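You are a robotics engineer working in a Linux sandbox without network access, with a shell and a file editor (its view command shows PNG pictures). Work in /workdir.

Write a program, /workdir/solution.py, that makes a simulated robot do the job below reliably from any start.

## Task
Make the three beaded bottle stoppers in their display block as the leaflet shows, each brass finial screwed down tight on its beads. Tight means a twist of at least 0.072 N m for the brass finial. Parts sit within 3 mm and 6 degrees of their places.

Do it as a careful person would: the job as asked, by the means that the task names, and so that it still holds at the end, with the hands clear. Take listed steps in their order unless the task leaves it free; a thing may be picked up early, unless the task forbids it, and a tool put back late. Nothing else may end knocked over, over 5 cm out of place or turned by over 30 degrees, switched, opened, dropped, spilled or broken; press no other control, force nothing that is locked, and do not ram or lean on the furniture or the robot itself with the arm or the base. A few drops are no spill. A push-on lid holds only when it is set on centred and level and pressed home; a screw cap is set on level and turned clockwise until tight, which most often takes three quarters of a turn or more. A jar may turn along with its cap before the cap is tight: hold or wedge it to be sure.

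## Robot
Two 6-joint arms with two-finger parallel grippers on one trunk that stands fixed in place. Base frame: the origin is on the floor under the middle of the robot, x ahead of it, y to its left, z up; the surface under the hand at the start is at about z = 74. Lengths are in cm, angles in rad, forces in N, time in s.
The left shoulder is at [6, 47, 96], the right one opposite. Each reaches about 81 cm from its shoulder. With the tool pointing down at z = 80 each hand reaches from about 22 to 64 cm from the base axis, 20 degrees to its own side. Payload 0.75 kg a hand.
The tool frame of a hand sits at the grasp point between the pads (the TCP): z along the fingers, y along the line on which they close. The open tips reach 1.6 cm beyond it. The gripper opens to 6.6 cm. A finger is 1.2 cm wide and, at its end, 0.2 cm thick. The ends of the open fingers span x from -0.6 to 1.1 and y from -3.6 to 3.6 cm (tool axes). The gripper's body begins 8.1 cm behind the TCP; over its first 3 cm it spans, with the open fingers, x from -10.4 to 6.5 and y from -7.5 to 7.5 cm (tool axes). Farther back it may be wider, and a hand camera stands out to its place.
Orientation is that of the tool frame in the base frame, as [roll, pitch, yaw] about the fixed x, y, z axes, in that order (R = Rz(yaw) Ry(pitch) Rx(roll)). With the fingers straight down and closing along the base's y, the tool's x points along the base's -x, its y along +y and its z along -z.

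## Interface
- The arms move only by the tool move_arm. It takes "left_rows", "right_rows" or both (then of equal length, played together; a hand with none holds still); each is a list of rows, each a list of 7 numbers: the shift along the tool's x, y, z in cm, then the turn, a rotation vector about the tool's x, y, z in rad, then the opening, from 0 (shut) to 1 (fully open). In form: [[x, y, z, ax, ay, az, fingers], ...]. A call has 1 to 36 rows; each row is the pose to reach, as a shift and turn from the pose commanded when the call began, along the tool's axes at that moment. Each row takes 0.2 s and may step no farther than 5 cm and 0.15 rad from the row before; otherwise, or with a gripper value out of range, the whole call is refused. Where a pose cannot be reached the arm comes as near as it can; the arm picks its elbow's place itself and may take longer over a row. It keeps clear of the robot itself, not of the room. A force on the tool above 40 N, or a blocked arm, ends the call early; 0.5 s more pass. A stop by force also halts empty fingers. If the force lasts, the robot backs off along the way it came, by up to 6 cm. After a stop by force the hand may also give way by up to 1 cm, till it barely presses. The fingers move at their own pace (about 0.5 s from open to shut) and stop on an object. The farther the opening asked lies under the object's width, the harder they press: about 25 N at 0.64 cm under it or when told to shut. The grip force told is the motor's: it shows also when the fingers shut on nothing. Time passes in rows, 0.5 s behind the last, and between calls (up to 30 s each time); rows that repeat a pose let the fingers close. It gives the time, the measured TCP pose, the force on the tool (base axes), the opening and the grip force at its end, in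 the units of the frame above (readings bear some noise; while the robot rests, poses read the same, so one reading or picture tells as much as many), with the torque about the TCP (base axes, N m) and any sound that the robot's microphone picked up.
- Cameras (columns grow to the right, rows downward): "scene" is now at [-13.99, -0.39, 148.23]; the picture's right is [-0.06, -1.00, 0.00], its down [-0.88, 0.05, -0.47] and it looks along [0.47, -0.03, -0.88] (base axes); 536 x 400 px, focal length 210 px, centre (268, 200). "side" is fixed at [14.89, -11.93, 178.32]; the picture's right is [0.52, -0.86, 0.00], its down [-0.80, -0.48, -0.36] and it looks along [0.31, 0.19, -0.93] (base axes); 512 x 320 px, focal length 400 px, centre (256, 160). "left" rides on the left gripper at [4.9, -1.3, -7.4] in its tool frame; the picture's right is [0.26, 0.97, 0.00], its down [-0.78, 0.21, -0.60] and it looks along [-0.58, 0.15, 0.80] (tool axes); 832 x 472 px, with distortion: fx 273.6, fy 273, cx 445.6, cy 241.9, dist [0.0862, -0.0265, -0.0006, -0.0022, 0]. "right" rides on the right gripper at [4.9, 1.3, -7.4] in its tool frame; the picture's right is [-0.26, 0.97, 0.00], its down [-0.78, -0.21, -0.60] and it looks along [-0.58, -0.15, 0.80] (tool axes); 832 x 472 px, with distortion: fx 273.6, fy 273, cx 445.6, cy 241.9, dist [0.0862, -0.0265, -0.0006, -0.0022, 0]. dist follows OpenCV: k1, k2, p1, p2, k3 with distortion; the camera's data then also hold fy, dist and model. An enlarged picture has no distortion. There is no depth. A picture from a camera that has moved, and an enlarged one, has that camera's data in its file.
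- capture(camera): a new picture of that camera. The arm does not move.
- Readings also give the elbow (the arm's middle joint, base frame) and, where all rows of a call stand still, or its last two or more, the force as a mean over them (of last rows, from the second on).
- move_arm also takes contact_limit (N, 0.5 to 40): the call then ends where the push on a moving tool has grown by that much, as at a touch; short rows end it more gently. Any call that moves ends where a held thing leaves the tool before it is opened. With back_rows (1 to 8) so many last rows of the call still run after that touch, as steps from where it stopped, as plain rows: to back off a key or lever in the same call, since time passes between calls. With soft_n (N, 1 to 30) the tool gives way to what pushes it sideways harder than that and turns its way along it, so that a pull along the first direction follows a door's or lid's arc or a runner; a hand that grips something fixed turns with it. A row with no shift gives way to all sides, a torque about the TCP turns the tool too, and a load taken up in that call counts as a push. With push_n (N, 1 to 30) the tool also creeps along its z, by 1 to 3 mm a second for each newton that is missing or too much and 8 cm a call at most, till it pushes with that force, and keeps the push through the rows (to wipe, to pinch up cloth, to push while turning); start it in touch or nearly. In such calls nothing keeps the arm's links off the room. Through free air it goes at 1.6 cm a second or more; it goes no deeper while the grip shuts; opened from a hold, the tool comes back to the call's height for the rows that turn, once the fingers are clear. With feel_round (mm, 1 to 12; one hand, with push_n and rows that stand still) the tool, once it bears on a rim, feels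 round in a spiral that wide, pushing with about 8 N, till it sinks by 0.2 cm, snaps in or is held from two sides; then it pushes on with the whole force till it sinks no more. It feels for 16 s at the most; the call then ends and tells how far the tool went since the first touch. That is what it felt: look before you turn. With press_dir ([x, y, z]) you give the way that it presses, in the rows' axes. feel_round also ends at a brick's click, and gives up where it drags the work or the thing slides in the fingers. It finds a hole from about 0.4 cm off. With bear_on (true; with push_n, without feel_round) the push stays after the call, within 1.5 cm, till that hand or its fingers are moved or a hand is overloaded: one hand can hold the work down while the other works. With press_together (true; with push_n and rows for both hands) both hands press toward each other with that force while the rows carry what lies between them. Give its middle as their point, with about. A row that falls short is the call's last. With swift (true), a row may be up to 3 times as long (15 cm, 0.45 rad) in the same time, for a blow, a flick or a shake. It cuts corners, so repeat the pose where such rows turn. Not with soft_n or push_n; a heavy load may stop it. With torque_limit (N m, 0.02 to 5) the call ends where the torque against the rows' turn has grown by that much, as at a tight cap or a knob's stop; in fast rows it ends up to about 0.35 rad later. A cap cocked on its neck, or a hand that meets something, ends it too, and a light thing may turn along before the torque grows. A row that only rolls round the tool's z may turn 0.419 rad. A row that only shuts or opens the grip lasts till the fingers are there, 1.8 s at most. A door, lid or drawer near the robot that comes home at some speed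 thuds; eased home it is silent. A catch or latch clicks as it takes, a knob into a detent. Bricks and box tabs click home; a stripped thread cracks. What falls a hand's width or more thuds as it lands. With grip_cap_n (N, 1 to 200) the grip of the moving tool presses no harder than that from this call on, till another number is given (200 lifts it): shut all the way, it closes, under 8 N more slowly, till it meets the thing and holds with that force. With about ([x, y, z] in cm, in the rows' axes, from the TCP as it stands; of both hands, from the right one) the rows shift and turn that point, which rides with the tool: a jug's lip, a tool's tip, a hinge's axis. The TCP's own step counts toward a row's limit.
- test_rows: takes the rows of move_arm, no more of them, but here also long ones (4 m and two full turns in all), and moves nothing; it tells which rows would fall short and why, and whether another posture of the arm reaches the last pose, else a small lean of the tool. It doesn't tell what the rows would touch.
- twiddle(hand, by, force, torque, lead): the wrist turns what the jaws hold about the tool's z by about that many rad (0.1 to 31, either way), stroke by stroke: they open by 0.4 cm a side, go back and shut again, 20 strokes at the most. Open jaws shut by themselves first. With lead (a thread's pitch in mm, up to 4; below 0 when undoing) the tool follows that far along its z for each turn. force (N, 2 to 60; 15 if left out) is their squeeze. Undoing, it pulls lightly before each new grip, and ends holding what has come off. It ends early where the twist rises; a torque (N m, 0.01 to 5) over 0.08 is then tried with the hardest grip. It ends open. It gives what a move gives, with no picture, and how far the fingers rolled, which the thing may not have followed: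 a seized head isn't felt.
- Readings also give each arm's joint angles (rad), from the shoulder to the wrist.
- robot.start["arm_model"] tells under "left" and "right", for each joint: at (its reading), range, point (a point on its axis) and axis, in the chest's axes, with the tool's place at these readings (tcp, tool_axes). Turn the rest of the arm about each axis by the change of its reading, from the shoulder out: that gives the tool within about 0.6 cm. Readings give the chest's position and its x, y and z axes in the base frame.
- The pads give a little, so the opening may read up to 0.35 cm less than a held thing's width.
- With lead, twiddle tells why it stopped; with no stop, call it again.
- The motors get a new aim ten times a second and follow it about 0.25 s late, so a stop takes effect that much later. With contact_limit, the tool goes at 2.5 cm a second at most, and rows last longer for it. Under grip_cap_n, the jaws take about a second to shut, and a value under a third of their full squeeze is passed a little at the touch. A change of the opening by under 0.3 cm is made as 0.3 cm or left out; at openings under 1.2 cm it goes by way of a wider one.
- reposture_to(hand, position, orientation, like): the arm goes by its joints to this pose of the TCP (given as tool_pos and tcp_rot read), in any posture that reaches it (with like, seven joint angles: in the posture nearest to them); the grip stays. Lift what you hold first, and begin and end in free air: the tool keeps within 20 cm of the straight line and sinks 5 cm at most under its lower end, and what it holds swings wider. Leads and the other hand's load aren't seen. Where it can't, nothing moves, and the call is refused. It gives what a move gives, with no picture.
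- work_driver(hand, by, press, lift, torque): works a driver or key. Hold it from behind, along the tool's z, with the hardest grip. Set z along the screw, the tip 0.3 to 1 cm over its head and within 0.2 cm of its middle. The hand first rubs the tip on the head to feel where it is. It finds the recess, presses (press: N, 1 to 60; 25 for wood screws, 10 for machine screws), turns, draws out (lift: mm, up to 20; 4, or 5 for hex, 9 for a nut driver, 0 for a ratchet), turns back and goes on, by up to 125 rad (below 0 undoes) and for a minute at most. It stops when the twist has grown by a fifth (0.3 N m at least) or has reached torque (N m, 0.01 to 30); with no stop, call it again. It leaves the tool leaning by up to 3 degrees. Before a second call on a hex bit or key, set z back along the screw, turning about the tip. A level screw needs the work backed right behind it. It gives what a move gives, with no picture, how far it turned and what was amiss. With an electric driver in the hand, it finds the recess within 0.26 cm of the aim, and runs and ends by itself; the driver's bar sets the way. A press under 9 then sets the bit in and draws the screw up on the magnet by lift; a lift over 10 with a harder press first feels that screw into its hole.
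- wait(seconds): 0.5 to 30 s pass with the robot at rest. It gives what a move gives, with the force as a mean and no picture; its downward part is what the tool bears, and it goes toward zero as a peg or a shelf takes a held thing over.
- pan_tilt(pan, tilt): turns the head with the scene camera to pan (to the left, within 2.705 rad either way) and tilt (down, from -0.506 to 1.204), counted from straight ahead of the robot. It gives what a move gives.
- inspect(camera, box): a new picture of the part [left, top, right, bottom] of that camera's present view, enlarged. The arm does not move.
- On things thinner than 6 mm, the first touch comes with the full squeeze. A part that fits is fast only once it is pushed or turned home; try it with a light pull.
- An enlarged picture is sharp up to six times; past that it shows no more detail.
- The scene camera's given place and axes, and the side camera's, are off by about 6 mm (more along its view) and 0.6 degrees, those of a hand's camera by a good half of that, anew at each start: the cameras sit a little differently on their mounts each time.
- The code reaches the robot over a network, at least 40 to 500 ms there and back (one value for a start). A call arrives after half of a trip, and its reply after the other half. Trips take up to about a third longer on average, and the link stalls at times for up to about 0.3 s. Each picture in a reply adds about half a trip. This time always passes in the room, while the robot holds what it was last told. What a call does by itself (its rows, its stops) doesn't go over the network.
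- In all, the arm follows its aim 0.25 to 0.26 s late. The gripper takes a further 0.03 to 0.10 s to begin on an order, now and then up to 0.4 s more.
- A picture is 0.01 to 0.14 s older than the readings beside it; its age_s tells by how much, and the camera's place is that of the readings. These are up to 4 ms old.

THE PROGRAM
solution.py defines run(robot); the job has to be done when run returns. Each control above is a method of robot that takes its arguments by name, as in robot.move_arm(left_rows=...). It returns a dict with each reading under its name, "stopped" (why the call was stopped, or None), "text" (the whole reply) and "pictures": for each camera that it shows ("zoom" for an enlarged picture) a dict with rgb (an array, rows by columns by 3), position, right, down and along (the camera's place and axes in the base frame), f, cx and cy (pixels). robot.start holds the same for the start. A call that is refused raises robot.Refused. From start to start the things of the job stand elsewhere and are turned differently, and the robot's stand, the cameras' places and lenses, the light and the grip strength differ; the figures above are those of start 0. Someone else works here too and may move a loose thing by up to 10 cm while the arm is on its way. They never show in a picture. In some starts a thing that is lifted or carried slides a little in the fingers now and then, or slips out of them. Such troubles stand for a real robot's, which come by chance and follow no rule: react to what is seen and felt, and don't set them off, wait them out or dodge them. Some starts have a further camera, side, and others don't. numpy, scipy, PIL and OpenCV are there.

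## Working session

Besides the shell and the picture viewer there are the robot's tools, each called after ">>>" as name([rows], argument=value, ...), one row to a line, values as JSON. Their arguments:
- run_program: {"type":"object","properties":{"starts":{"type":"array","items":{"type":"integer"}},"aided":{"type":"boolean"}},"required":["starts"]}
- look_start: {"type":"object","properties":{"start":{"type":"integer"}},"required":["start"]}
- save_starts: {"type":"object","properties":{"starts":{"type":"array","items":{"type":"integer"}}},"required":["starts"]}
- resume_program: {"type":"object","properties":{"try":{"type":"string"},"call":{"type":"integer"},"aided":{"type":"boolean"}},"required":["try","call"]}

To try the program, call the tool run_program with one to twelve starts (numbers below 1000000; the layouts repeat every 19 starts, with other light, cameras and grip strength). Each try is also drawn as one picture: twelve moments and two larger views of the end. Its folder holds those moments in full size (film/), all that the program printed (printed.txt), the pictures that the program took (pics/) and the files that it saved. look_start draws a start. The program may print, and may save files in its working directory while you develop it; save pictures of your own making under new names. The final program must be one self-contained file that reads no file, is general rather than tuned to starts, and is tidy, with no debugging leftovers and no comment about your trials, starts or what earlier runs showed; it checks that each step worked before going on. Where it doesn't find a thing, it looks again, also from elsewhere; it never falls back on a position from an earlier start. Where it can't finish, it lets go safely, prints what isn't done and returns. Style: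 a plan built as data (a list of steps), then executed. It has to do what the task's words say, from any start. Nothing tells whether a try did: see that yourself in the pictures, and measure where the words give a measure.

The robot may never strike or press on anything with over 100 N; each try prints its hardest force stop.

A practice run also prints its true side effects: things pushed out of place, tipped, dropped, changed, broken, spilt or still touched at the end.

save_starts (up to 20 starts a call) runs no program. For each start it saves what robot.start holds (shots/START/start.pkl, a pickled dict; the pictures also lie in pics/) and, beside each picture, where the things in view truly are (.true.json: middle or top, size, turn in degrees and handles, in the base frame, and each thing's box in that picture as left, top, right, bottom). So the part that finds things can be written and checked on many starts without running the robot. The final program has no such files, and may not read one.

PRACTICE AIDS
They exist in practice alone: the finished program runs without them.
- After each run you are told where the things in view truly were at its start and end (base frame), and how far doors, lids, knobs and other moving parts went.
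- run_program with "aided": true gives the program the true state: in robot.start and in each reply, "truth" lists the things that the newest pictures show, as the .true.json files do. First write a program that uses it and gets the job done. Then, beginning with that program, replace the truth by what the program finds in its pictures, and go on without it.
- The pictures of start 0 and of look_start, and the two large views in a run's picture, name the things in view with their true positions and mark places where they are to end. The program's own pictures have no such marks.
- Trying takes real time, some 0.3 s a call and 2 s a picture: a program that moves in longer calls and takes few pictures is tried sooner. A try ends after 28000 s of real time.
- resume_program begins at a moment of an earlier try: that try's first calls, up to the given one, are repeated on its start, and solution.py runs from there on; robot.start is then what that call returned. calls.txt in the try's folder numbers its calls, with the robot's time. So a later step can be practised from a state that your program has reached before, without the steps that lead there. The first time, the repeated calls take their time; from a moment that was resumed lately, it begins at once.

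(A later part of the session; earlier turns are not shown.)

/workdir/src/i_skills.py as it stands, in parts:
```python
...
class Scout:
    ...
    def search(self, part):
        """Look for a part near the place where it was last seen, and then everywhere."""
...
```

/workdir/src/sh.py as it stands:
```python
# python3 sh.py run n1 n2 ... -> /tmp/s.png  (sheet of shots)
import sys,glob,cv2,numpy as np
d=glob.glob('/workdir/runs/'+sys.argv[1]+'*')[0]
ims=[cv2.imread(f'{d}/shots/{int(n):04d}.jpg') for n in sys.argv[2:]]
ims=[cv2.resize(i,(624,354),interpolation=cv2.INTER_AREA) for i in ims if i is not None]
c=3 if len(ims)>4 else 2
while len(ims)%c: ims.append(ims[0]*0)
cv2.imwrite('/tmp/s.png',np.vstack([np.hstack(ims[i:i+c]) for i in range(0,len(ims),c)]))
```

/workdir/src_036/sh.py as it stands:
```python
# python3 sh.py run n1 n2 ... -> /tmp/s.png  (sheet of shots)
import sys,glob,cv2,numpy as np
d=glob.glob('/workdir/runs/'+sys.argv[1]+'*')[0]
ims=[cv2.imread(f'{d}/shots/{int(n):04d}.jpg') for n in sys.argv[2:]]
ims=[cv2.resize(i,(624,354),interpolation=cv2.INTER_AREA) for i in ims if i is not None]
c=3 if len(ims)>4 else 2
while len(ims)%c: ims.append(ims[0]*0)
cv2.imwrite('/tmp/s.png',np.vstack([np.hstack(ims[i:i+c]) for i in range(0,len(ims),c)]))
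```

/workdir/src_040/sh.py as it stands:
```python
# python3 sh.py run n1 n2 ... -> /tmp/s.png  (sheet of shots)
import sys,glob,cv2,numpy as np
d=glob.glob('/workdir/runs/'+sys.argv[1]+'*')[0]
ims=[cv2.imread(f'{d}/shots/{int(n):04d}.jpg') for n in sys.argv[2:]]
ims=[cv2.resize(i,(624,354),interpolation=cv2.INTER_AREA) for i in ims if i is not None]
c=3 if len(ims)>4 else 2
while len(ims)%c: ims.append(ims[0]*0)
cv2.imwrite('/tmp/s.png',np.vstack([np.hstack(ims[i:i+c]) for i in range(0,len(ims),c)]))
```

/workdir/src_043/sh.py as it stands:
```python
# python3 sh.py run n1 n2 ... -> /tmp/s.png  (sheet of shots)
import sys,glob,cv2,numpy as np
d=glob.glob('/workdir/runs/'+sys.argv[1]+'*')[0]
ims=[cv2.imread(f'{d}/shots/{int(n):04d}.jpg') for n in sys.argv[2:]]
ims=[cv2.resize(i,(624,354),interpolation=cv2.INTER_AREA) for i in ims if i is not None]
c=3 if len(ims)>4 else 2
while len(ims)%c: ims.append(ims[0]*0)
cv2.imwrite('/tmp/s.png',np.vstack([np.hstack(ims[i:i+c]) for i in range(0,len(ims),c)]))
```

```bash
cd /workdir; awk '/STEP 18/,0' runs/046_start86/log.txt | grep "watch\|stroke\|swings\|hold\|turn " | cut -c1-175 | awk '/stroke/{print} /watch/{print} /swings/{print}' | cut -c1-160 | head -90
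```

```text
 778 1375.0 swings [('l', [38, 0, 38]), ('r', [105, 105, 105]), ('r', [105, 105, 90]), ('r', [105, 90, 105]), ('r', [105, 105, 105]), ('r', [105, 105, 98]), ('r
 781 1380.7    watch gap 0.47 followed 10 [0.16 0.01 0.52]  | true [52.1, -6.1, 87.5] yaw -110.0 tilt 0 stem [52.1, -6.1, 81.5] yaw -55.0 tilt 0
 784 1385.6    watch gap 0.47 followed -0 [ 0.12 -0.05  0.57]  | true [52.1, -6.1, 87.5] yaw -110.0 tilt 0 stem [52.1, -6.1, 81.5] yaw -55.0 tilt 0
 791 1398.8    watch gap 0.48 followed 57 [ 0.14 -0.07  0.56]  | true [52.1, -6.0, 87.4] yaw 145.0 tilt 0 stem [52.1, -6.0, 81.5] yaw -111.0 tilt 0
 791 1398.8   stroke 105 stage 0 followed 57 spare 1440
 793 1400.9    watch gap 0.50 followed -0 [0.15 0.01 0.52]  | true [52.1, -6.0, 87.4] yaw 145.0 tilt 0 stem [52.1, -6.0, 81.5] yaw -111.0 tilt 0
 801 1415.2    watch gap 0.47 followed 49 [ 0.07 -0.1   0.59]  | true [52.1, -6.1, 87.4] yaw 44.0 tilt 0 stem [52.1, -6.1, 81.5] yaw -100.0 tilt 0
 801 1415.2   stroke 105 stage 1 followed 49 spare 1440
 803 1417.3    watch gap 0.45 followed -0 [ 0.08 -0.01  0.58]  | true [52.1, -6.1, 87.4] yaw 44.0 tilt 0 stem [52.1, -6.1, 81.5] yaw -100.0 tilt 0
 812 1433.5    watch gap 0.43 followed 1 [ 0.15 -0.04  0.5 ]  | true [52.1, -6.1, 87.4] yaw -61.0 tilt 0 stem [52.1, -6.1, 81.5] yaw -101.0 tilt 0
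 812 1433.5   stroke 105 stage 2 followed 1 spare 1440
 814 1435.7    watch gap 0.43 followed -0 [ 0.11 -0.13  0.54]  | true [52.1, -6.1, 87.4] yaw -61.0 tilt 0 stem [52.1, -6.1, 81.5] yaw -101.0 tilt 0
 822 1450.9    watch gap 0.42 followed 1 [ 0.04 -0.1   0.54]  | true [52.1, -6.1, 87.4] yaw -163.0 tilt 0 stem [52.1, -6.1, 81.5] yaw -101.0 tilt 0
 822 1450.9   stroke 105 stage 3 followed 1 spare 1440
 824 1453.3    watch gap 0.39 followed -0 [ 0.11 -0.04  0.52]  | true [52.1, -6.1, 87.4] yaw -163.0 tilt 0 stem [52.1, -6.1, 81.5] yaw -101.0 tilt 0
 830 1466.4    watch gap 0.37 followed 0 [ 0.11 -0.02  0.46]  | true [52.1, -6.1, 87.4] yaw 91.0 tilt 0 stem [52.1, -6.1, 81.5] yaw -101.0 tilt 0
 830 1466.4   stroke 105 stage 4 followed 0 spare 1440
 832 1469.0    watch gap 0.39 followed 1 [ 0.1  -0.13  0.49]  | true [52.1, -6.1, 87.4] yaw 91.0 tilt 0 stem [52.1, -6.1, 81.5] yaw -101.0 tilt 0
 839 1483.4    watch gap 0.38 followed -0 [ 0.02 -0.09  0.49]  | true [52.0, -6.1, 87.3] yaw -17.0 tilt 0 stem [52.0, -6.1, 81.5] yaw -102.0 tilt 0
 839 1483.4   stroke 105 stage 5 followed 0 spare 1440
 841 1485.8    watch gap 0.35 followed -0 [ 0.01 -0.02  0.5 ]  | true [52.0, -6.1, 87.3] yaw -17.0 tilt 0 stem [52.0, -6.1, 81.5] yaw -102.0 tilt 0
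 850 1502.2    watch gap 0.33 followed 0 [ 0.08 -0.07  0.45]  | true [52.0, -6.1, 87.3] yaw -128.0 tilt 0 stem [52.0, -6.1, 81.5] yaw -102.0 tilt 0
 850 1502.2   stroke 105 stage 2 followed 0 spare 1440
 852 1504.5    watch gap 0.35 followed -0 [ 0.09 -0.15  0.44]  | true [52.0, -6.1, 87.3] yaw -128.0 tilt 0 stem [52.0, -6.1, 81.5] yaw -102.0 tilt 0
 860 1519.9    watch gap 0.34 followed 0 [-0.06 -0.11  0.44]  | true [51.9, -6.1, 87.3] yaw 125.0 tilt 0 stem [51.9, -6.1, 81.5] yaw -102.0 tilt 0
 860 1519.9   stroke 105 stage 3 followed 0 spare 1440
 862 1522.5    watch gap 0.31 followed -0 [-0.06 -0.04  0.44]  | true [51.9, -6.1, 87.3] yaw 125.0 tilt 0 stem [51.9, -6.1, 81.5] yaw -102.0 tilt 0
 870 1537.5    watch gap 0.28 followed -0 [-0.02 -0.08  0.39]  | true [51.9, -6.1, 87.3] yaw 18.0 tilt 0 stem [51.9, -6.1, 81.5] yaw -101.0 tilt 0
 870 1537.5   stroke 105 stage 4 followed 0 spare 1440
 872 1539.9    watch gap 0.30 followed 0 [-0.02 -0.18  0.41]  | true [51.9, -6.1, 87.3] yaw 18.0 tilt 0 stem [51.9, -6.1, 81.5] yaw -101.0 tilt 0
 879 1553.9    watch gap 0.30 followed 1 [-0.2  -0.2   0.41]  | true [51.8, -6.2, 87.3] yaw -86.0 tilt 0 stem [51.8, -6.2, 81.5] yaw -102.0 tilt 0
 879 1553.9   stroke 105 stage 5 followed 1 spare 1440
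 881 1556.4    watch gap 0.28 followed -0 [-0.21 -0.16  0.41]  | true [51.8, -6.2, 87.3] yaw -86.0 tilt 0 stem [51.8, -6.2, 81.5] yaw -102.0 tilt 0
 890 1572.5    watch gap 0.27 followed 104 [-0.23 -0.17  0.37]  | true [51.8, -6.2, 87.2] yaw 173.0 tilt 0 stem [51.8, -6.2, 81.5] yaw -102.0 tilt 0
 890 1572.5   stroke 105 stage 2 followed 104 spare 240
 892 1574.7    watch gap 0.28 followed 75 [-0.25 -0.2   0.39]  | true [51.8, -6.2, 87.2] yaw 173.0 tilt 0 stem [51.8, -6.2, 81.5] yaw -102.0 tilt 0
 899 1589.0    watch gap 0.28 followed 2 [-0.34 -0.1   0.35]  | true [51.6, -6.1, 87.2] yaw 67.0 tilt 0 stem [51.6, -6.1, 81.5] yaw -103.0 tilt 0
 899 1589.0   stroke 105 stage 3 followed 2 spare 240
 901 1591.5    watch gap 0.26 followed -0 [-0.33 -0.04  0.34]  | true [51.6, -6.1, 87.2] yaw 67.0 tilt 0 stem [51.6, -6.1, 81.5] yaw -103.0 tilt 0
 908 1605.7    watch gap 0.25 followed 0 [-0.39 -0.21  0.32]  | true [51.6, -6.2, 87.2] yaw -42.0 tilt 0 stem [51.6, -6.2, 81.5] yaw -103.0 tilt 0
 908 1605.7   stroke 105 stage 4 followed 0 spare 240
 910 1608.2    watch gap 0.24 followed 0 [-0.35 -0.21  0.37]  | true [51.6, -6.2, 87.2] yaw -42.0 tilt 0 stem [51.6, -6.2, 81.5] yaw -103.0 tilt 0
 917 1622.2    watch gap 0.22 followed -0 [-0.57 -0.15  0.35]  | true [51.4, -6.1, 87.2] yaw -150.0 tilt 0 stem [51.4, -6.1, 81.5] yaw -103.0 tilt 0
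 917 1622.2   stroke 105 stage 5 followed 0 spare 240
 919 1625.6    watch gap 0.28 followed -1 [-0.71 -0.23  0.21]  | true [51.4, -6.1, 87.2] yaw -150.0 tilt 0 stem [51.4, -6.1, 81.5] yaw -103.0 tilt 0
 926 1637.2    watch gap 0.27 followed 1 [-0.72 -0.33  0.33]  | true [51.4, -6.2, 87.2] yaw 167.0 tilt 0 stem [51.4, -6.2, 81.5] yaw -103.0 tilt 0
 926 1637.2   stroke 45 stage 2 followed 1 spare 240
 928 1640.2    watch gap 0.26 followed -0 [-0.58 -0.29  0.34]  | true [51.4, -6.2, 87.2] yaw 167.0 tilt 0 stem [51.4, -6.2, 81.5] yaw -103.0 tilt 0
 936 1655.2    watch gap 0.25 followed 15 [-0.59 -0.29  0.33]  | true [51.4, -6.2, 87.1] yaw 63.0 tilt 0 stem [51.4, -6.2, 81.5] yaw -104.0 tilt 0
 936 1655.2   stroke 105 stage 3 followed 15 spare 120
 938 1657.7    watch gap 0.23 followed 81 [-0.63 -0.35  0.34]  | true [51.4, -6.2, 87.1] yaw 63.0 tilt 0 stem [51.4, -6.2, 81.5] yaw -104.0 tilt 0
 944 1670.7    watch gap 0.21 followed 10 [-0.65 -0.38  0.32]  | true [51.4, -6.2, 87.1] yaw -43.0 tilt 0 stem [51.4, -6.2, 81.5] yaw -103.0 tilt 0
 944 1670.7   stroke 105 stage 4 followed 10 spare 120
 946 1672.8    watch gap 0.19 followed 3 [-0.58 -0.26  0.27]  | true [51.4, -6.2, 87.1] yaw -43.0 tilt 0 stem [51.4, -6.2, 81.5] yaw -103.0 tilt 0
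 953 1684.0    watch gap 0.19 followed -1 [-0.71 -0.38  0.27]  | true [51.4, -6.3, 87.1] yaw -84.0 tilt 0 stem [51.4, -6.3, 81.5] yaw -103.0 tilt 0
 953 1684.0   stroke 45 stage 5 followed -1 spare 74
 955 1686.4    watch gap 0.19 followed 13 [-0.71 -0.28  0.23]  | true [51.4, -6.3, 87.1] yaw -84.0 tilt 0 stem [51.4, -6.3, 81.5] yaw -103.0 tilt 0
 961 1696.7    watch gap 0.16 followed 1 [-0.7  -0.28  0.25]  | true [51.4, -6.2, 87.1] yaw -134.0 tilt 0 stem [51.4, -6.2, 81.5] yaw -104.0 tilt 0
 961 1696.7   stroke 45 stage 2 followed 1 spare 30
 963 1699.0    watch gap 0.18 followed -1 [-0.68 -0.33  0.25]  | true [51.4, -6.2, 87.1] yaw -134.0 tilt 0 stem [51.4, -6.2, 81.5] yaw -104.0 tilt 0
 970 1710.3    watch gap 0.17 followed 50 [-0.71 -0.3   0.28]  | true [51.3, -6.2, 87.1] yaw -177.0 tilt 0 stem [51.3, -6.2, 81.5] yaw -104.0 tilt 0
 970 1710.3   stroke 45 stage 3 followed 50 spare 0
 972 1710.3    watch gap 0.14 followed -0 [-0.62 -0.16  0.23]  | true [51.3, -6.2, 87.1] yaw -177.0 tilt 0 stem [51.3, -6.2, 81.5] yaw -104.0 tilt 0
 974 1714.2    watch gap 0.13 followed 12 [-0.69 -0.23  0.24]  | true [51.3, -6.2, 87.1] yaw -177.0 tilt 0 stem [51.3, -6.2, 81.5] yaw -104.0 tilt 0
 981 1723.0    watch gap 0.14 followed 8 [-0.66 -0.24  0.2 ]  | true [51.4, -6.2, 87.1] yaw 166.0 tilt 0 stem [51.4, -6.2, 81.5] yaw -116.0 tilt 0
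 983 1723.0    watch gap 0.11 followed -0 [-0.52 -0.13  0.17]  | true [51.4, -6.2, 87.1] yaw 166.0 tilt 0 stem [51.4, -6.2, 81.5] yaw -116.0 tilt 0
 985 1726.8    watch gap 0.12 followed 2 [-0.72 -0.22  0.23]  | true [51.4, -6.2, 87.1] yaw 166.0 tilt 0 stem [51.4, -6.2, 81.5] yaw -116.0 tilt 0
 993 1735.8    watch gap 0.12 followed 3 [-0.57 -0.2   0.2 ]  | true [51.4, -6.2, 87.1] yaw 161.0 tilt 0 stem [51.4, -6.2, 81.5] yaw -120.0 tilt 0
 995 1735.8    watch gap 0.10 followed 0 [-0.49 -0.14  0.18]  | true [51.4, -6.2, 87.1] yaw 161.0 tilt 0 stem [51.4, -6.2, 81.5] yaw -120.0 tilt 0
```

```bash
cd /workdir; python3 src/sh.py 046_start86 793 801 890 936 955 970; grep -E "^ (791|793|801|890|892|936|938|944|955|970) .*turn " runs/046_start86/log.txt | cut -c1-80 | paste - - 
cat > src/t51.py <<'EOF'
import re,sys,glob,numpy as np
wrap=lambda a,p=360:(a+p/2)%p-p/2
for d in sorted(glob.glob('/workdir/runs/'+sys.argv[1]+'*')):
    last=None; errs=[]; bad=[]; sc=None; drift=[]
    for l in open(d+'/log.txt'):
        if '====' in l: last=None
        m=re.search(r'turn collar (\S+) (\S+)',l)
        if m: sc=float(m[1])
        m=re.search(r'^ *(\d+).*watch gap \S+ followed (\S+) \[ *(\S+) +(\S+) .*stem (\[.*?\]) yaw (\S+)',l)
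        if m:
            s=float(m[6])
            if last is not None:
                e=float(m[2])+wrap(s-last); errs.append(e)
                if abs(e)>7: bad.append('%s:%+d(%.2f,d%.1f)'%(m[1],e,sc,np.hypot(float(m[3]),float(m[4]))))
            last=s
    print(d[-11:],len(errs),' '.join(bad))
EOF
python3 src/t51.py 046 | cut -c1-400
```

```text
 791 1398.8    turn collar 0.71 -3	 791 1398.8    turn cube 0.74 56
 793 1400.9    turn collar 0.69 0	 793 1400.9    turn cube 0.72 0
 801 1415.2    turn collar 0.65 49	 801 1415.2    turn cube 0.76 79
 890 1572.5    turn collar 0.29 44	 890 1572.5    turn cube 0.8 0
 892 1574.7    turn collar 0.67 15	 892 1574.7    turn cube 0.7 -2
 936 1655.2    turn collar 0.22 15	 936 1655.2    turn cube 0.65 1
 938 1657.7    turn collar 0.2 21	 938 1657.7    turn cube 0.75 2
 944 1670.7    turn collar 0.34 10	 944 1670.7    turn cube 0.7 0
 955 1686.4    turn collar 0.46 13	 955 1686.4    turn cube 0.6 92
 970 1710.3    turn collar 0.33 50	 970 1710.3    turn cube 0.67 90
046_start78 139 
046_start80 111 
046_start81 113 
046_start86 118 375:+181(0.55,d0.1) 801:+60(0.65,d0.1) 890:+104(0.29,d0.3) 892:+75(0.67,d0.3) 936:+14(0.22,d0.7) 938:+81(0.20,d0.7) 944:+11(0.34,d0.8) 955:+13(0.46,d0.8) 970:+50(0.33,d0.8) 974:+12(0.44,d0.7)
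046_start87 140 
046_start88 117 800:+60(0.74,d0.2)
046_start89 44 
046_start90 132 545:+60(0.72,d0.3) 916:+59(0.74,d0.4)
046_start91 75 
046_start92 112 470:-120(0.71,d0.2)
046_start93 176 951:+60(0.63,d0.2)
046_start94 107 
```

View /tmp/s.png

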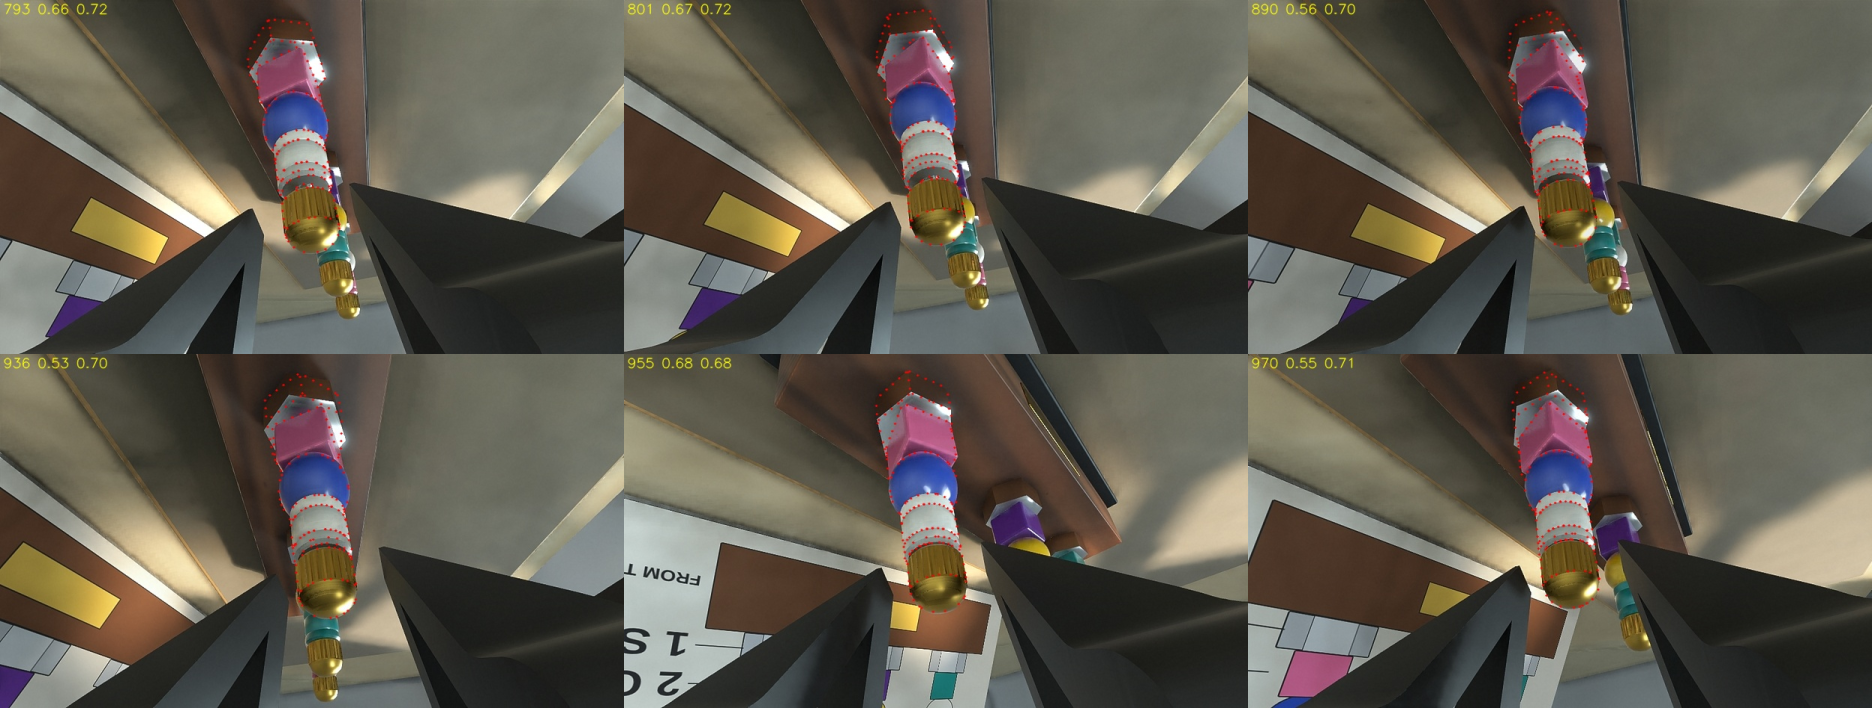

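```bash
cd /workdir; for d in runs/046_*; do echo -n "${d: -7} "; awk '/STEP.*screw/{printf " | "} /stroke/{if($6>=2) printf "%s ", $8}' $d/log.txt | cut -c1-200; echo; done | grep -v '^$'
```

```text
start78  | 0 25 20 22  | 38 7 21 44  | 11 25 19 25 
start80  | 21 41 34  | 25 45 38  | 7 46 29 30 
start81  | 5 5 10 42 29 5 15  | 45 27 24  | 23 30 23 
start86  | 20 45 41  | 35 20 23  | 1 1 0 0 0 0 0 1 104 2 0 0 1 15 10 -1 1 50 
start87  | -1 0 1 0 1 0 1 -1 -1 0 0 -1 1 -1 -1 0 0 2 19 26 4 -2 4  | 7 18 24 3 42  | 5 31 6 3 3 21 19 
start88  | 21 39 6 26  | 11 6 16 6 18 28  | 2 3 35 7 16 3 1 41 
start89  | 34 29 7 26  |  | 
start90  | 3 22 4 35 14  | 3 3 0 1 0 -1 0 0 0 1 0 0 -1 0 1 -2 4 9 22 16 29  | 1 1 1 0 -1 1 -1 1 0 -1 0 1 -1 1 -1 1 -1 0 0 0 3 24 6 14 25 
start91  | 17 24 15  | 24 46 42  | 
start92  | 44 31 26  | 27 43 42  | 18 44 25 
start93  | -3 -2 -1 1 -2 0 0 1 -1 0 0 0 0 0 0 -1 1 0 0 -1 0 0 0 -1 0 2 20 6 28 35  | 45 32 24  | -1 -1 -1 0 1 0 1 0 0 0 -1 1 0 0 0 0 0 1 -1 1 -2 1 -1 1 0 4 11 28 17 27 
start94  | 25 18 27  | 18 11 30 10 36  | 8 21 15 23 
```

View /workdir/runs/046_start86/film.png

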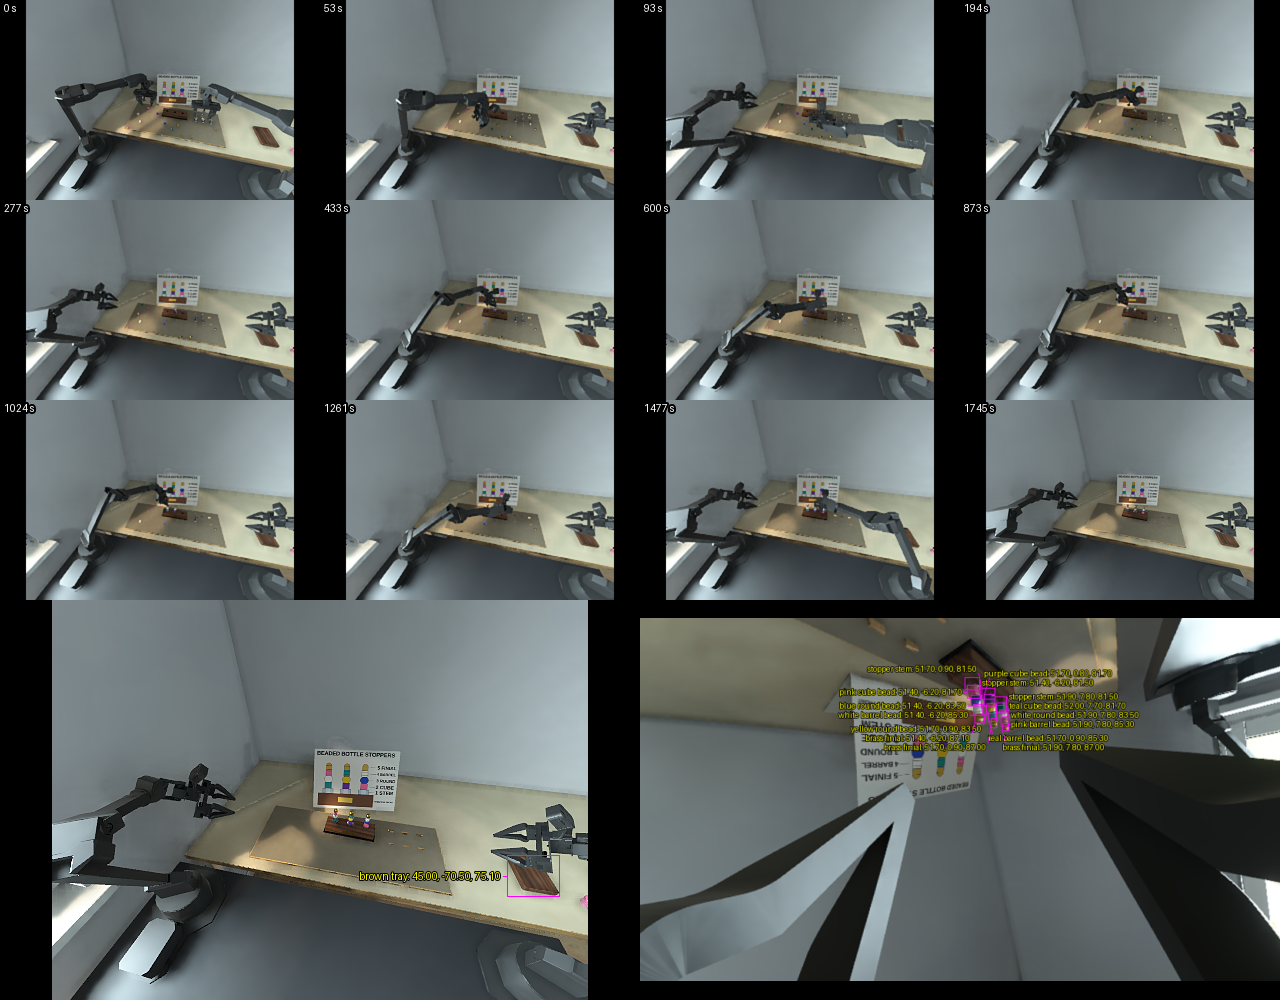

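```bash
cd /workdir; awk '/STEP 8/,/STEP 9/' runs/046_start89/log.txt | cut -c1-220 | head -40; echo; awk '/STEP 8/,/STEP 9/' runs/046_start80/log.txt | cut -c1-220 | head -30; cat src/h_planner.py
```

```text
 493 1016.5 ==== STEP 8 put on the teal cube (left stopper) cpu 209
 493 1016.5 way teal cube L(-41,30) >(-51,30)
 495 1024.3 examine teal cube [(0.82, 'teal cube')] [36.98 -3.64 75.73] [0.05 0.04 0.  ] [0. 0. 1.]
 495 1024.3 way teal cube L(-41,30) >(-51,30)
 500 1032.8 gripped teal cube 1.79 [0.42 0.11 1.04] [ 0.22 -0.    0.95]
 504 1037.8    base [(0.5, array([-0.02,  0.09, -0.06])), (0.41, array([ 0.14, -0.03,  0.16]))]
 504 1037.8    part 0.6 [-4.94 -3.73 -1.13 -0.1   0.31 -0.06]
 506 1042.2    above [-0.09 -0.06  0.06]  | true [57.0, 3.2, 87.9] yaw 39.0 tilt 7 stem [56.9, 3.1, 81.5] yaw -137.0 tilt 0
 507 1044.0    lowered [ 0.04  0.04 -0.14] [8.2, -6.3, -0.8]
 509 1044.0    base [(0.44, array([-0.04,  0.14,  0.04])), (0.4, array([-0.  , -0.04,  0.24]))]
 509 1044.0    part 0.62 [-1.14 -0.97  1.09 -0.04  0.05  0.03]
 509 1044.0    miss [ 0.04  0.02 -1.11]  | true [57.0, 3.1, 86.5] yaw 39.0 tilt 7 stem [56.9, 3.1, 81.5] yaw -137.0 tilt 0
 510 1048.1    lowered [ 0.2  -0.16  0.73] [-1.6, 2.1, 2.0]
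 510 1048.1 TROUBLE put on the teal cube (left stopper) the left hand can't reach [57.2  3.5 87.5] 
 512 1050.3 TROUBLE put on the teal cube (left stopper) the left hand can't reach [57.4  3.3 87.8] 
 514 1052.4 TROUBLE put on the teal cube (left stopper) the left hand can't reach [57.4  3.4 87.8] 
 516 1054.5 TROUBLE put on the teal cube (left stopper) the left hand can't reach [57.4  3.4 87.8] 
 518 1056.7 TROUBLE put on the teal cube (left stopper) the left hand can't reach [57.4  3.4 87.8] 
 520 1058.8 TROUBLE put on the teal cube (left stopper) the left hand can't reach [57.4  3.4 87.8] 
 521 1059.9 ==== STEP 9 put on the white round (left stopper) cpu 213

 406  789.9 ==== STEP 8 put on the teal cube (left stopper) cpu 164
 406  789.9 way teal cube L(-93,15) >(-52,15)
 410  802.5 examine teal cube [(0.84, 'teal cube')] [40.71 33.84 76.  ] [-0.06 -0.12  0.01] [0. 0. 1.]
 410  802.5 way teal cube L(-95,15) >(-52,15)
 413  808.6 gripped teal cube 1.8 [0.22 0.07 0.97] [0.22 0.   0.95]
 417  814.3    base [(0.73, array([-0.24, -0.33, -0.01])), (0.75, array([-0.2 , -0.23, -0.16]))]
 417  814.3    part 0.68 [-3.73 -3.09  0.12 -0.05  0.19  0.18]
 417  814.3 TROUBLE put on the teal cube (left stopper) the left hand can't reach [52.2  3.1 89.7] 
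 419  818.0 way teal cube L(-95,15) >(-75,15)
 424  827.3 way teal cube L(-75,20) >(-22,20)
 426  829.5 examine teal cube [(0.85, 'teal cube')] [34.51  0.55 76.05] [ 0.2   0.16 -0.19] [0. 0. 1.]
 426  829.5 way teal cube L(-75,25) >(-22,25)
 428  834.7 gripped teal cube 1.8 [ 0.43 -0.14  0.97] [0.22 0.   0.95]
 432  839.4    base [(0.65, array([-0.27, -0.31, -0.03])), (0.73, array([-0.21, -0.22, -0.11]))]
 432  839.4    part 0.68 [-0.21  0.71 -2.06 -0.11  0.17  0.13]
 435  845.0    above [ 0.04  0.05 -0.08]  | true [51.8, 2.6, 88.0] yaw -24.0 tilt 2 stem [51.8, 2.6, 81.5] yaw -82.0 tilt 0
 436  846.9    lowered [-0.07 -0.02 -0.11] [1.9, 0.1, 2.0]
 438  846.9    base [(0.71, array([-0.32, -0.31, -0.06])), (0.76, array([-0.24, -0.17, -0.12]))]
 438  846.9    part 0.74 [-0.68 -0.64 -0.94 -0.01  0.01 -0.09]
 438  846.9    miss [-0.01 -0.02 -1.07]  | true [51.7, 2.6, 86.6] yaw -24.0 tilt 1 stem [51.8, 2.6, 81.5] yaw -82.0 tilt 0
 439  850.6    lowered [-0.05  0.07 -0.15] [0.2, -0.6, 1.3]
 443  853.7    base [(0.74, array([-0.38, -0.29, -0.06])), (0.68, array([-0.21, -0.04, -0.14]))]
 443  853.7    part 0.77 [-0.42 -1.11 -0.09 -0.05  0.    0.11]
 443  853.7    confirm 0.77 [-0.05  0.    0.11]  | true [51.7, 2.7, 81.7] yaw -23.0 tilt 0 stem [51.8, 2.7, 81.5] yaw -82.0 tilt 0
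 443  853.7 ==== STEP 9 put on the white round (left stopper) cpu 170


# ------------------------------------------------------------ planning grips

LEANS = np.arange(-35, 51, 5) * DEG
HEADINGS = np.arange(-180, 180, 15) * DEG
STAND_OFF, LIFT, JAW_PLAY = 3.5, 3.0, 1.3
HOVER = 1.2


def hand_at(shape, pose, axes):
    """Where a tool with these axes holds a part at that pose."""
    return Pose(pose.place(shape.hold * UP) - axes @ [0.22, 0, shape.depth], axes)


def release_of(shape):
    """Height over its seat at which a part is let go."""
    return {STEM: 0.55, FINIAL: 0.45}.get(shape, 0.25)


@dataclass
class Reach:
    """A hand with a part between its jaws. Its joints are those at the part, drawn back, and lifted.

    A snug reach, for a part in a tight place, holds it with the very tips and opens the jaws less.
    """
    arm: Arm
    lean: float
    tool: Pose
    part: Pose
    lift: float = LIFT
    cost: float = 0.0
    final: bool = False
    seats: bool = False
    snug: bool = False
    joints: list = None

    @property
    def grip(self):
        return self.tool.inverse() @ self.part

    def opening(self, shape):
        return shape.width + JAW_PLAY - 0.4 * self.snug

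    def is_near(self):
        """Whether the arm stands about where this reach begins."""
        return abs(self.joints[1] - self.arm.target).max() < 0.22

    def solve(self):
        """Whether the arm can do it. Stretched and twisted postures add to the cost, as do those that have failed."""
        kinematics = self.arm.kinematics
        poses = [self.tool, self.tool.shifted(-STAND_OFF * self.tool.axis), self.tool.raised(self.lift)]
        spare, self.joints = min(map(kinematics.spare, poses)), []
        for pose in poses if spare > 0.4 else []:
            q = kinematics.solve(pose, self.joints[0] if self.joints else EASY_JOINTS)
            if q is not None and abs(q[4]) > 0.2 and all(abs(q - other).max() < 0.8 for other in self.joints):
                self.joints.append(q)
        if len(self.joints) < 3:
            return False
        roll, bend, twist = abs(self.joints[0][3:])
        self.cost += (0.25 * max(2.5 - spare, 0) + 0.08 * (roll + twist) + max(0.5 - bend, 0)
                      + 0.4 * abs(self.lean - 30 * DEG))
        self.cost += sum(4 * max(1 - abs(q - self.joints).max(1).min() / 0.7, 0) for q in self.arm.shunned)
        return True


def room_for(obstacles, arm, q, opening):
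    """The arm's free room at these joints. The fingers may all but touch, the rest keeps off."""
    gaps = obstacles.gaps(arm.balls(q, opening))
    return min(gaps[:2 * len(FINGER_BALLS)].min() + 0.1, gaps[2 * len(FINGER_BALLS):].min() - 0.5)


class Planner:
    """Finds the cheapest row of picks and puts that brings a part to a hole, or just out of the way.

    Parts are put down in between to change hands, to turn them or to tip them over. A lying bead is
    stood up first if that can be done, since only then is its bore sure.
    """

    def __init__(self, cell, part, hole, whim=0.0, extra=()):
        self.cell, self.part, self.shape, self.hole, self.whim = cell, part, part.shape, hole, whim
        self.obstacles = {arm: cell.obstacles(arm, [part], True, extra) for arm in cell.arms}
        self.spots = self.free_spots()

    def free_spots(self):
        places = self.cell.board.place(corners_of(np.arange(-13, -3, 1.5), np.arange(-36, 37, 1.5), (0,)))
        rooms = Obstacles(self.cell.screens([self.part]) + self.cell.fixtures, []).distances(places + UP).min(0)
        places = places[rooms > self.shape.radius + 2.5]
        wishes = np.array([(34, y) for y in (0, -12, 12, -26, 26)])
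        return places[np.unique(norm(places[:, None, :2] - wishes).argmin(0))] if len(places) else []

    def picks(self, pose, snug=False):
        turned = abs(pose.axis[2]) > 0.99 and self.shape is not CUBE
        turns = HEADINGS if turned else HEADINGS[::12 if self.shape is STEM else 6]
        for arm, turn, lean in itertools.product(self.cell.arms, turns, LEANS):
            tool = hand_at(self.shape, pose, aim(heading_of(pose.R[:, 1]) - np.pi / 2 + turn, lean))
            tool = tool.raised(snug * (1.45 - self.shape.depth))
            endwise = abs(tool.R[:, 1] @ pose.axis) > 0.3
            yield Reach(arm, lean, tool, pose, cost=0.4 * endwise + 2.5 * snug, snug=snug)

    def seat_headings(self):
        """A cube goes on square to one of the collar's flats."""
        if self.shape is not CUBE:
            return HEADINGS
        return HEADINGS[::2] + heading_of(self.cell.stack(self.hole)[0].pose.R[:, 0]) % (30 * DEG)

    def puts(self, pick):
        shape, arm, grip = self.shape, pick.arm, pick.grip
        tips = np.array([-70, 70] if pick.part.axis[2] < -0.5 else [0]) * DEG
        leans = {lean: 0 for lean in pick.lean + tips if LEANS[0] <= lean <= LEANS[-1]}
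        for end in [grip, grip @ Pose(np.zeros(3), about(0, np.pi))][:1 + shape.reversible]:
            lean = np.arctan2(-end.axis[0], -end.axis[2])
            if abs(end.axis[1]) > 0.1 or not -36 * DEG < lean < 76 * DEG:
                continue
            if shape is not STEM and lean < 73 * DEG:
                leans[min(lean, LEANS[-1])] = 1.5 * max(lean - LEANS[-1], 0)
            if self.hole is not None and (shape is not FINIAL or 0 < lean < 45 * DEG):
                place = self.cell.seat(shape, self.hole) + release_of(shape) * UP
                lift = self.cell.mouth(self.hole, shape)[2] + HOVER - shape.bottom - place[2]
                doubt = 6.0 * (shape is not STEM and pick.part.axis[2] < 0.9)
                for seat in (Pose(place, aim(heading, lean) @ end.R) for heading in self.seat_headings()):
                    yield Reach(arm, lean, seat @ end.inverse(), seat, lift, doubt, final=True, seats=True)
        for (lean, risk), spot, heading in itertools.product(leans.items(), self.spots, HEADINGS):
            rest = shape.standing(spot, aim(heading, lean) @ grip.R, spot[2] + 0.1)
            yield Reach(arm, lean, rest @ grip.inverse(), rest, cost=1.5 + risk, final=self.hole is None)

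    def crowding(self, reach, picking):
        """The cost of tight room and of a poor view, or None where the arm would hit something."""
        arm, opening = reach.arm, reach.opening(self.shape)
        at, back, lifted = reach.joints
        ways = [at, (at + back) / 2, back, lifted, at + (lifted - at) * 0.8 / reach.lift]
        rooms = [room_for(self.obstacles[arm], arm, q, opening) for q in ways]
        unseen = picking and hidden(reach.part.p[None], arm.camera_at(back), self.cell.screens([self.part]), 0.2)[0]
        if min(rooms) < -0.4 * reach.snug or unseen:
            return None
        return 1.2 * max(0.8 - min(rooms[1:]), 0) + 3 * reach.snug * max(0.3 - rooms[0], 0)

    def can_pick(self):
        return any(self.crowding(reach, True) is not None for reach in filter(Reach.solve, self.picks(self.part.pose)))

    def outcome(self, way):
        """What a way leads to: a grip in a hand, or a pose on the board."""
        last = way[-1]
        if len(way) % 2:
            return last.arm, round(last.lean, 2), tuple(last.grip.axis.round(1))
        pose = rested(self.shape, last.part, 0.45)
        return tuple(pose.p[:2].round()), tuple(pose.R.round(1).ravel())

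    def next_reaches(self, way):
        if len(way) % 2:
            return self.puts(way[-1])
        if not way:
            return itertools.chain(self.picks(self.part.pose), self.picks(self.part.pose, snug=True))
        return self.picks(self.cell.laid(self.shape, way[-1].part))

    def best(self, begun=()):
        """Cost and reaches of the cheapest way. Room is only measured for the reaches that come up."""
        queue, order, seen = [(0.0, 0, list(begun), True)], itertools.count(1), set()
        while queue:
            cost, _, way, measured = heapq.heappop(queue)
            if way and not way[-1].final and self.outcome(way) in seen:
                continue
            if not measured:
                extra = self.crowding(way[-1], len(way) % 2)
                if extra is not None:
                    heapq.heappush(queue, (cost + extra, next(order), way, True))
            elif way and way[-1].final:
                return cost, way
            elif len(way) < 8:
                seen.add(self.outcome(way) if way else None)
                for reach in filter(Reach.solve, self.next_reaches(way)):
                    extra = 0.0 if not way and reach.is_near() else 0.3 + self.whim * np.random.random()
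                    heapq.heappush(queue, (cost + reach.cost + extra, next(order), way + [reach], False))
        return np.inf, None
```

```bash
cd /workdir; sed -n '/^class Kinematics/,/^class View/p' src/a_base.py | head -130
```

```text
class Kinematics:
    """One arm: shoulder, elbow and a roll-bend-roll wrist, and how far it lies from its readings."""

    JOINTS = [0, 1, 3, 4, 5, 6]
    # Spread of the error terms: joint zeros, sag of four joints, camera turn and shift.
    ERROR_SPREAD = np.r_[[1.5 * DEG] * 3, [3 * DEG] * 3, [0.5 * DEG] * 4, [0.4 * DEG] * 3, [0.3] * 3]

    def __init__(self, model, chest):
        points = np.array(model["point"])[self.JOINTS] + chest
        mirror = np.sign(model["axis"][0][2])
        self.signs = np.array([mirror, 1, 1, mirror, 1, mirror])
        self.limits = np.sort(np.array(model["range"])[self.JOINTS] * self.signs[:, None])
        yaw, pitch = self.joints_of(model["at"])[:2]
        self.shoulder = points[1]
        self.upper = (points[2] - points[1]) @ about(2, yaw) @ about(1, pitch) * [1, 0, 1]
        self.fore, self.hand = norm(points[4] - points[2]), norm(np.array(model["tcp"]) + chest - points[4])
        self.reach = norm(self.upper) + self.fore
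        self.errors = np.zeros(len(self.ERROR_SPREAD))

    def joints_of(self, reading):
        return np.array(reading)[self.JOINTS] * self.signs

    def links(self, q):
        """Elbow, wrist and tool pose at one set of joint angles or at many."""
        q = np.asarray(q)
        heading = about(2, q[..., 0])
        forearm = heading @ about(1, q[..., 1] + q[..., 2])
        axes = forearm @ about(2, q[..., 3]) @ about(1, q[..., 4]) @ about(2, q[..., 5])
        elbow = self.shoulder + heading @ about(1, q[..., 1]) @ self.upper
        wrist = elbow + self.fore * forearm[..., 2]
        return elbow, wrist, Pose(wrist + self.hand * axes[..., 2], axes)

    def tool(self, q):
        return self.links(q)[2]

    def spare(self, pose):
        """How much farther the wrist could stretch than this pose needs."""
        return self.reach - norm(pose.p - self.hand * pose.axis - self.shoulder)

    def solutions(self, pose, margin=0.12):
        """The elbow-up joint angles that reach a pose, with the wrist bent either way."""
        wrist = pose.p - self.hand * pose.axis - self.shoulder
        span, upper = norm(wrist), norm(self.upper)
        if not 10 < span < self.reach:
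            return []
        slope = np.arctan2(norm(wrist[:2]), wrist[2])
        rise = np.arccos((upper ** 2 + span ** 2 - self.fore ** 2) / (2 * upper * span))
        drop = np.arccos((self.fore ** 2 + span ** 2 - upper ** 2) / (2 * self.fore * span))
        yaw, pitch = heading_of(wrist), slope - rise - np.arctan2(self.upper[0], self.upper[2])
        rest = (about(2, yaw) @ about(1, slope + drop)).T @ pose.R
        roll, twist = np.arctan2(rest[1, 2], rest[0, 2]), np.arctan2(rest[2, 1], -rest[2, 0])
        bend = np.arccos(np.clip(rest[2, 2], -1, 1))
        wrists = [(roll, bend, twist), (wrap(roll + np.pi), -bend, wrap(twist + np.pi))]
        found = [np.array([yaw, pitch, slope + drop - pitch, *angles]) for angles in wrists]
        lower, upper = self.limits.T + self.errors[:6] + margin * np.outer([1, -1], [1, 0.25, 1, 1, 1, 1])
        return [q for q in found if np.all((lower < q) & (q < upper))]

    def solve(self, pose, near, margin=0.12):
        """The solution nearest to the given angles, or None out of reach."""
        return min(self.solutions(pose, margin), key=lambda q: norm(q - near), default=None)

    def loads(self, q):
        """Gravity's torque on shoulder, elbow, forearm roll and wrist bend, in units of a usual load."""
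        elbow, wrist, tool = self.links(q)
        upper, fore, hand = elbow - self.shoulder, wrist - elbow, 8 * tool.axis
        across = about(2, q[0])[:, 1]
        bend_axis = spin(unit(fore) * q[3]) @ across
        levers = np.array([2.5 * upper + 1.5 * fore + hand, 1.5 * fore + hand, hand, hand])
        axes = np.array([across, across, unit(fore), bend_axis])
        return (axes[:, 1] * levers[:, 0] - axes[:, 0] * levers[:, 1]) / [70, 40, 8, 8]

    def bend(self, q, errors=None):
        """How far the true joint angles lie from these readings."""
        errors = self.errors if errors is None else errors
        return errors[:6] + np.r_[0, errors[6:10] * self.loads(q), 0]

    def reading_for(self, q):
        return q - self.bend(q - self.errors[:6])

    def true_camera(self, q, told, errors=None):
        errors = self.errors if errors is None else errors
        mount = Pose(errors[13:16], spin(errors[10:13])) @ self.tool(q).inverse() @ told
        return self.tool(q + self.bend(q, errors)) @ mount

    def lead(self, q, motion):
        """How far an aim must lie from the joints, against their sag and friction, to move them that way."""
        shoulder, elbow = self.loads(q)[:2]
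        sag = np.array([0, -0.5 - 14 * shoulder, -1 - 7 * elbow, 0, 0, 0])
        friction = np.array([1.5, 1 + 9.5 * abs(shoulder), 6.5 + 1.5 * abs(elbow), 3, 3, 3])
        return 1e-3 * (sag + friction * np.clip(motion / [0.001, 0.0015, 0.002, 0.003, 0.003, 0.003], -1, 1))


# ------------------------------------------------------------------- cameras

class View:
```

```bash
cd /workdir; python3 src/sh.py 046_start89 503 504 508 509; grep -n "def holding_at" -A8 src/i_skills.py; cat > src/t52.py <<'EOF'
import re,sys,glob,numpy as np
for d in sorted(glob.glob('/workdir/runs/'+sys.argv[1]+'*')):
    o=[]; step=''
    for l in open(d+'/log.txt'):
        if '====' in l: step=l.split('put on the')[-1].split()[1][:4] if 'put on' in l else ''
        m=re.search(r'part (\S+) \[ *(\S+) +(\S+) ',l)
        if m: fit=np.hypot(float(m[2]),float(m[3]))
        m=re.search(r'^ *(\d+).* above .*?tilt (\d+)',l)
        if m: o.append('%s%.0f>%s'%(step[0],fit,m[2]))
    print(d[-7:],' '.join(o))
EOF
python3 src/t52.py 046;  python3 src/t52.py 038
```

```text
267:    def holding_at(self, arm, point):
268-        """The tool pose that holds its part upright, with the part's bottom at that point."""
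269-        shape, grip = arm.load
270-        axes = (arm.pose @ grip).R
271-        return Pose(point - shape.bottom * UP, swing(axes[:, 2], UP) @ axes) @ grip.inverse()
272-
273-    def sight(self, arm, part, hole):
274-        """See how the part lies in the hand, where it may have slid. Gives the hole's mouth or the rod's tip."""
275-        shape, held, sightings = part.shape, arm.pose @ arm.load[1], []
start78 s1>1 c1>0 c4>1 r1>2 b2>2 f2>2 s1>0 c2>2 r3>2 b1>1 f3>3 s1>0 c2>1 r2>2 b1>1 f1>1
start80 s2>1 c1>0 r1>1 r5>5 b0>1 f1>1 s1>1 s1>1 c1>2 r2>177 b1>2 f1>1 s1>0 c2>1 r3>2 b1>179 f1>1
start81 s1>0 c1>1 r3>2 b2>2 f0>1 s1>0 c1>1 r0>1 b1>1 f2>3 s0>0 c3>4 r3>2 b0>1 f1>2
start86 s1>0 c2>1 r2>2 b0>0 f2>2 s0>1 c1>1 r1>2 b1>1 f3>3 s1>0 c2>2 r1>0 b1>1 f1>2
start87 s0>0 c1>1 r1>0 b1>0 f1>1 s1>0 c1>1 r2>2 b1>1 f1>1 s1>0 c1>2 r1>1 b4>1 f1>2
start88 s1>0 c2>2 r2>2 b6>4 f1>1 s1>1 c5>175 r7>6 b1>1 f2>2 s2>1 c5>5 r0>0 b8>1 b1>0 f2>2
start89 s2>2 c2>1 r4>5 b2>3 f1>1 s1>1 c6>7
start90 s2>1 c1>1 r0>0 b1>2 f1>1 s0>1 c4>4 r4>4 b0>1 f2>2 s1>1 c3>1 r3>3 b1>1 f2>3
start91 s0>0 c2>2 r1>0 b1>1 f3>3 s3>0 c1>0 r1>1 b0>1 f2>2
start92 s1>0 c2>2 r0>0 b2>2 f1>0 s2>0 c3>4 r1>1 b1>1 f1>0 s1>0 c5>0 r2>1 b1>1 f2>2
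start93 s1>0 c1>1 r1>1 b1>1 f1>1 s1>0 s4>1 c1>1 r1>2 b2>2 f3>3 s2>0 s2>0 s5>0 c2>1 r1>1 b2>4 f2>1
start94 s0>1 c1>1 r3>3 b1>2 f2>2 s3>1 s3>0 c6>179 r3>3 b3>2 f1>2 s1>1 c2>2 r2>0 b1>2 f3>3
start57 s1>1 c1>1 r3>2 b5>1 f3>3 s1>0 c2>2 r1>1 b0>1 f1>1 s2>0 c1>179 r1>0 r1>1 b2>179 f0>1
start58 s2>0 c1>0 r2>1 b1>1 f2>2 s1>0 c2>1 r1>1 b0>1 f1>0 s3>0 c0>1 r5>173 b0>1 f0>0
start60 s1>0 c2>1 r2>2 b0>1 f1>1 s1>0 c6>5 r2>2 b1>1 f1>1 s1>0 c5>6 r2>1 b1>2 f2>2
start63 s3>0 c1>179 c0>179 c2>177 r3>3 b1>2 f1>1 s0>0 c1>2 c1>1 r2>2 b1>1 f2>2 s2>0 c2>3 r3>1 b3>4 f1>2
start64 s0>1 c2>3 r4>3 b1>179 f1>1 s1>1 c2>2 r2>2 b5>3 f3>3 s2>0 c1>2 r2>1 b5>2 f1>1
start65 s1>1 s1>0 c0>1 r1>0 b1>179 f3>2 s1>1 c1>2 r1>1 b1>1 f1>0 s1>1 c1>1 r1>1 b1>1 f2>1
start66 s1>0 c1>1 r1>1 b2>1 f1>3 s1>0 c0>89 c0>89 c0>90 c1>89 c1>89 c2>89 c1>89 c1>89 c1>89 c1>88 c2>2 c0>2 c0>2 c0>2 c1>2 c6>6 r0>1 b1>1 f1>1 s0>1 c1>1 r2>2 b2>178 f1>1
start72 s2>1 c5>1 s0>0 c2>3 r2>1 b3>3 f3>3 s0>1 c2>2 r1>1 b1>1 f3>1
start74 s2>0 c1>1 r2>2 b0>0 f2>2 s2>0 c3>3 r2>2 b3>3 f1>1 s3>0 s1>1 c1>1 r2>1 b7>1
```

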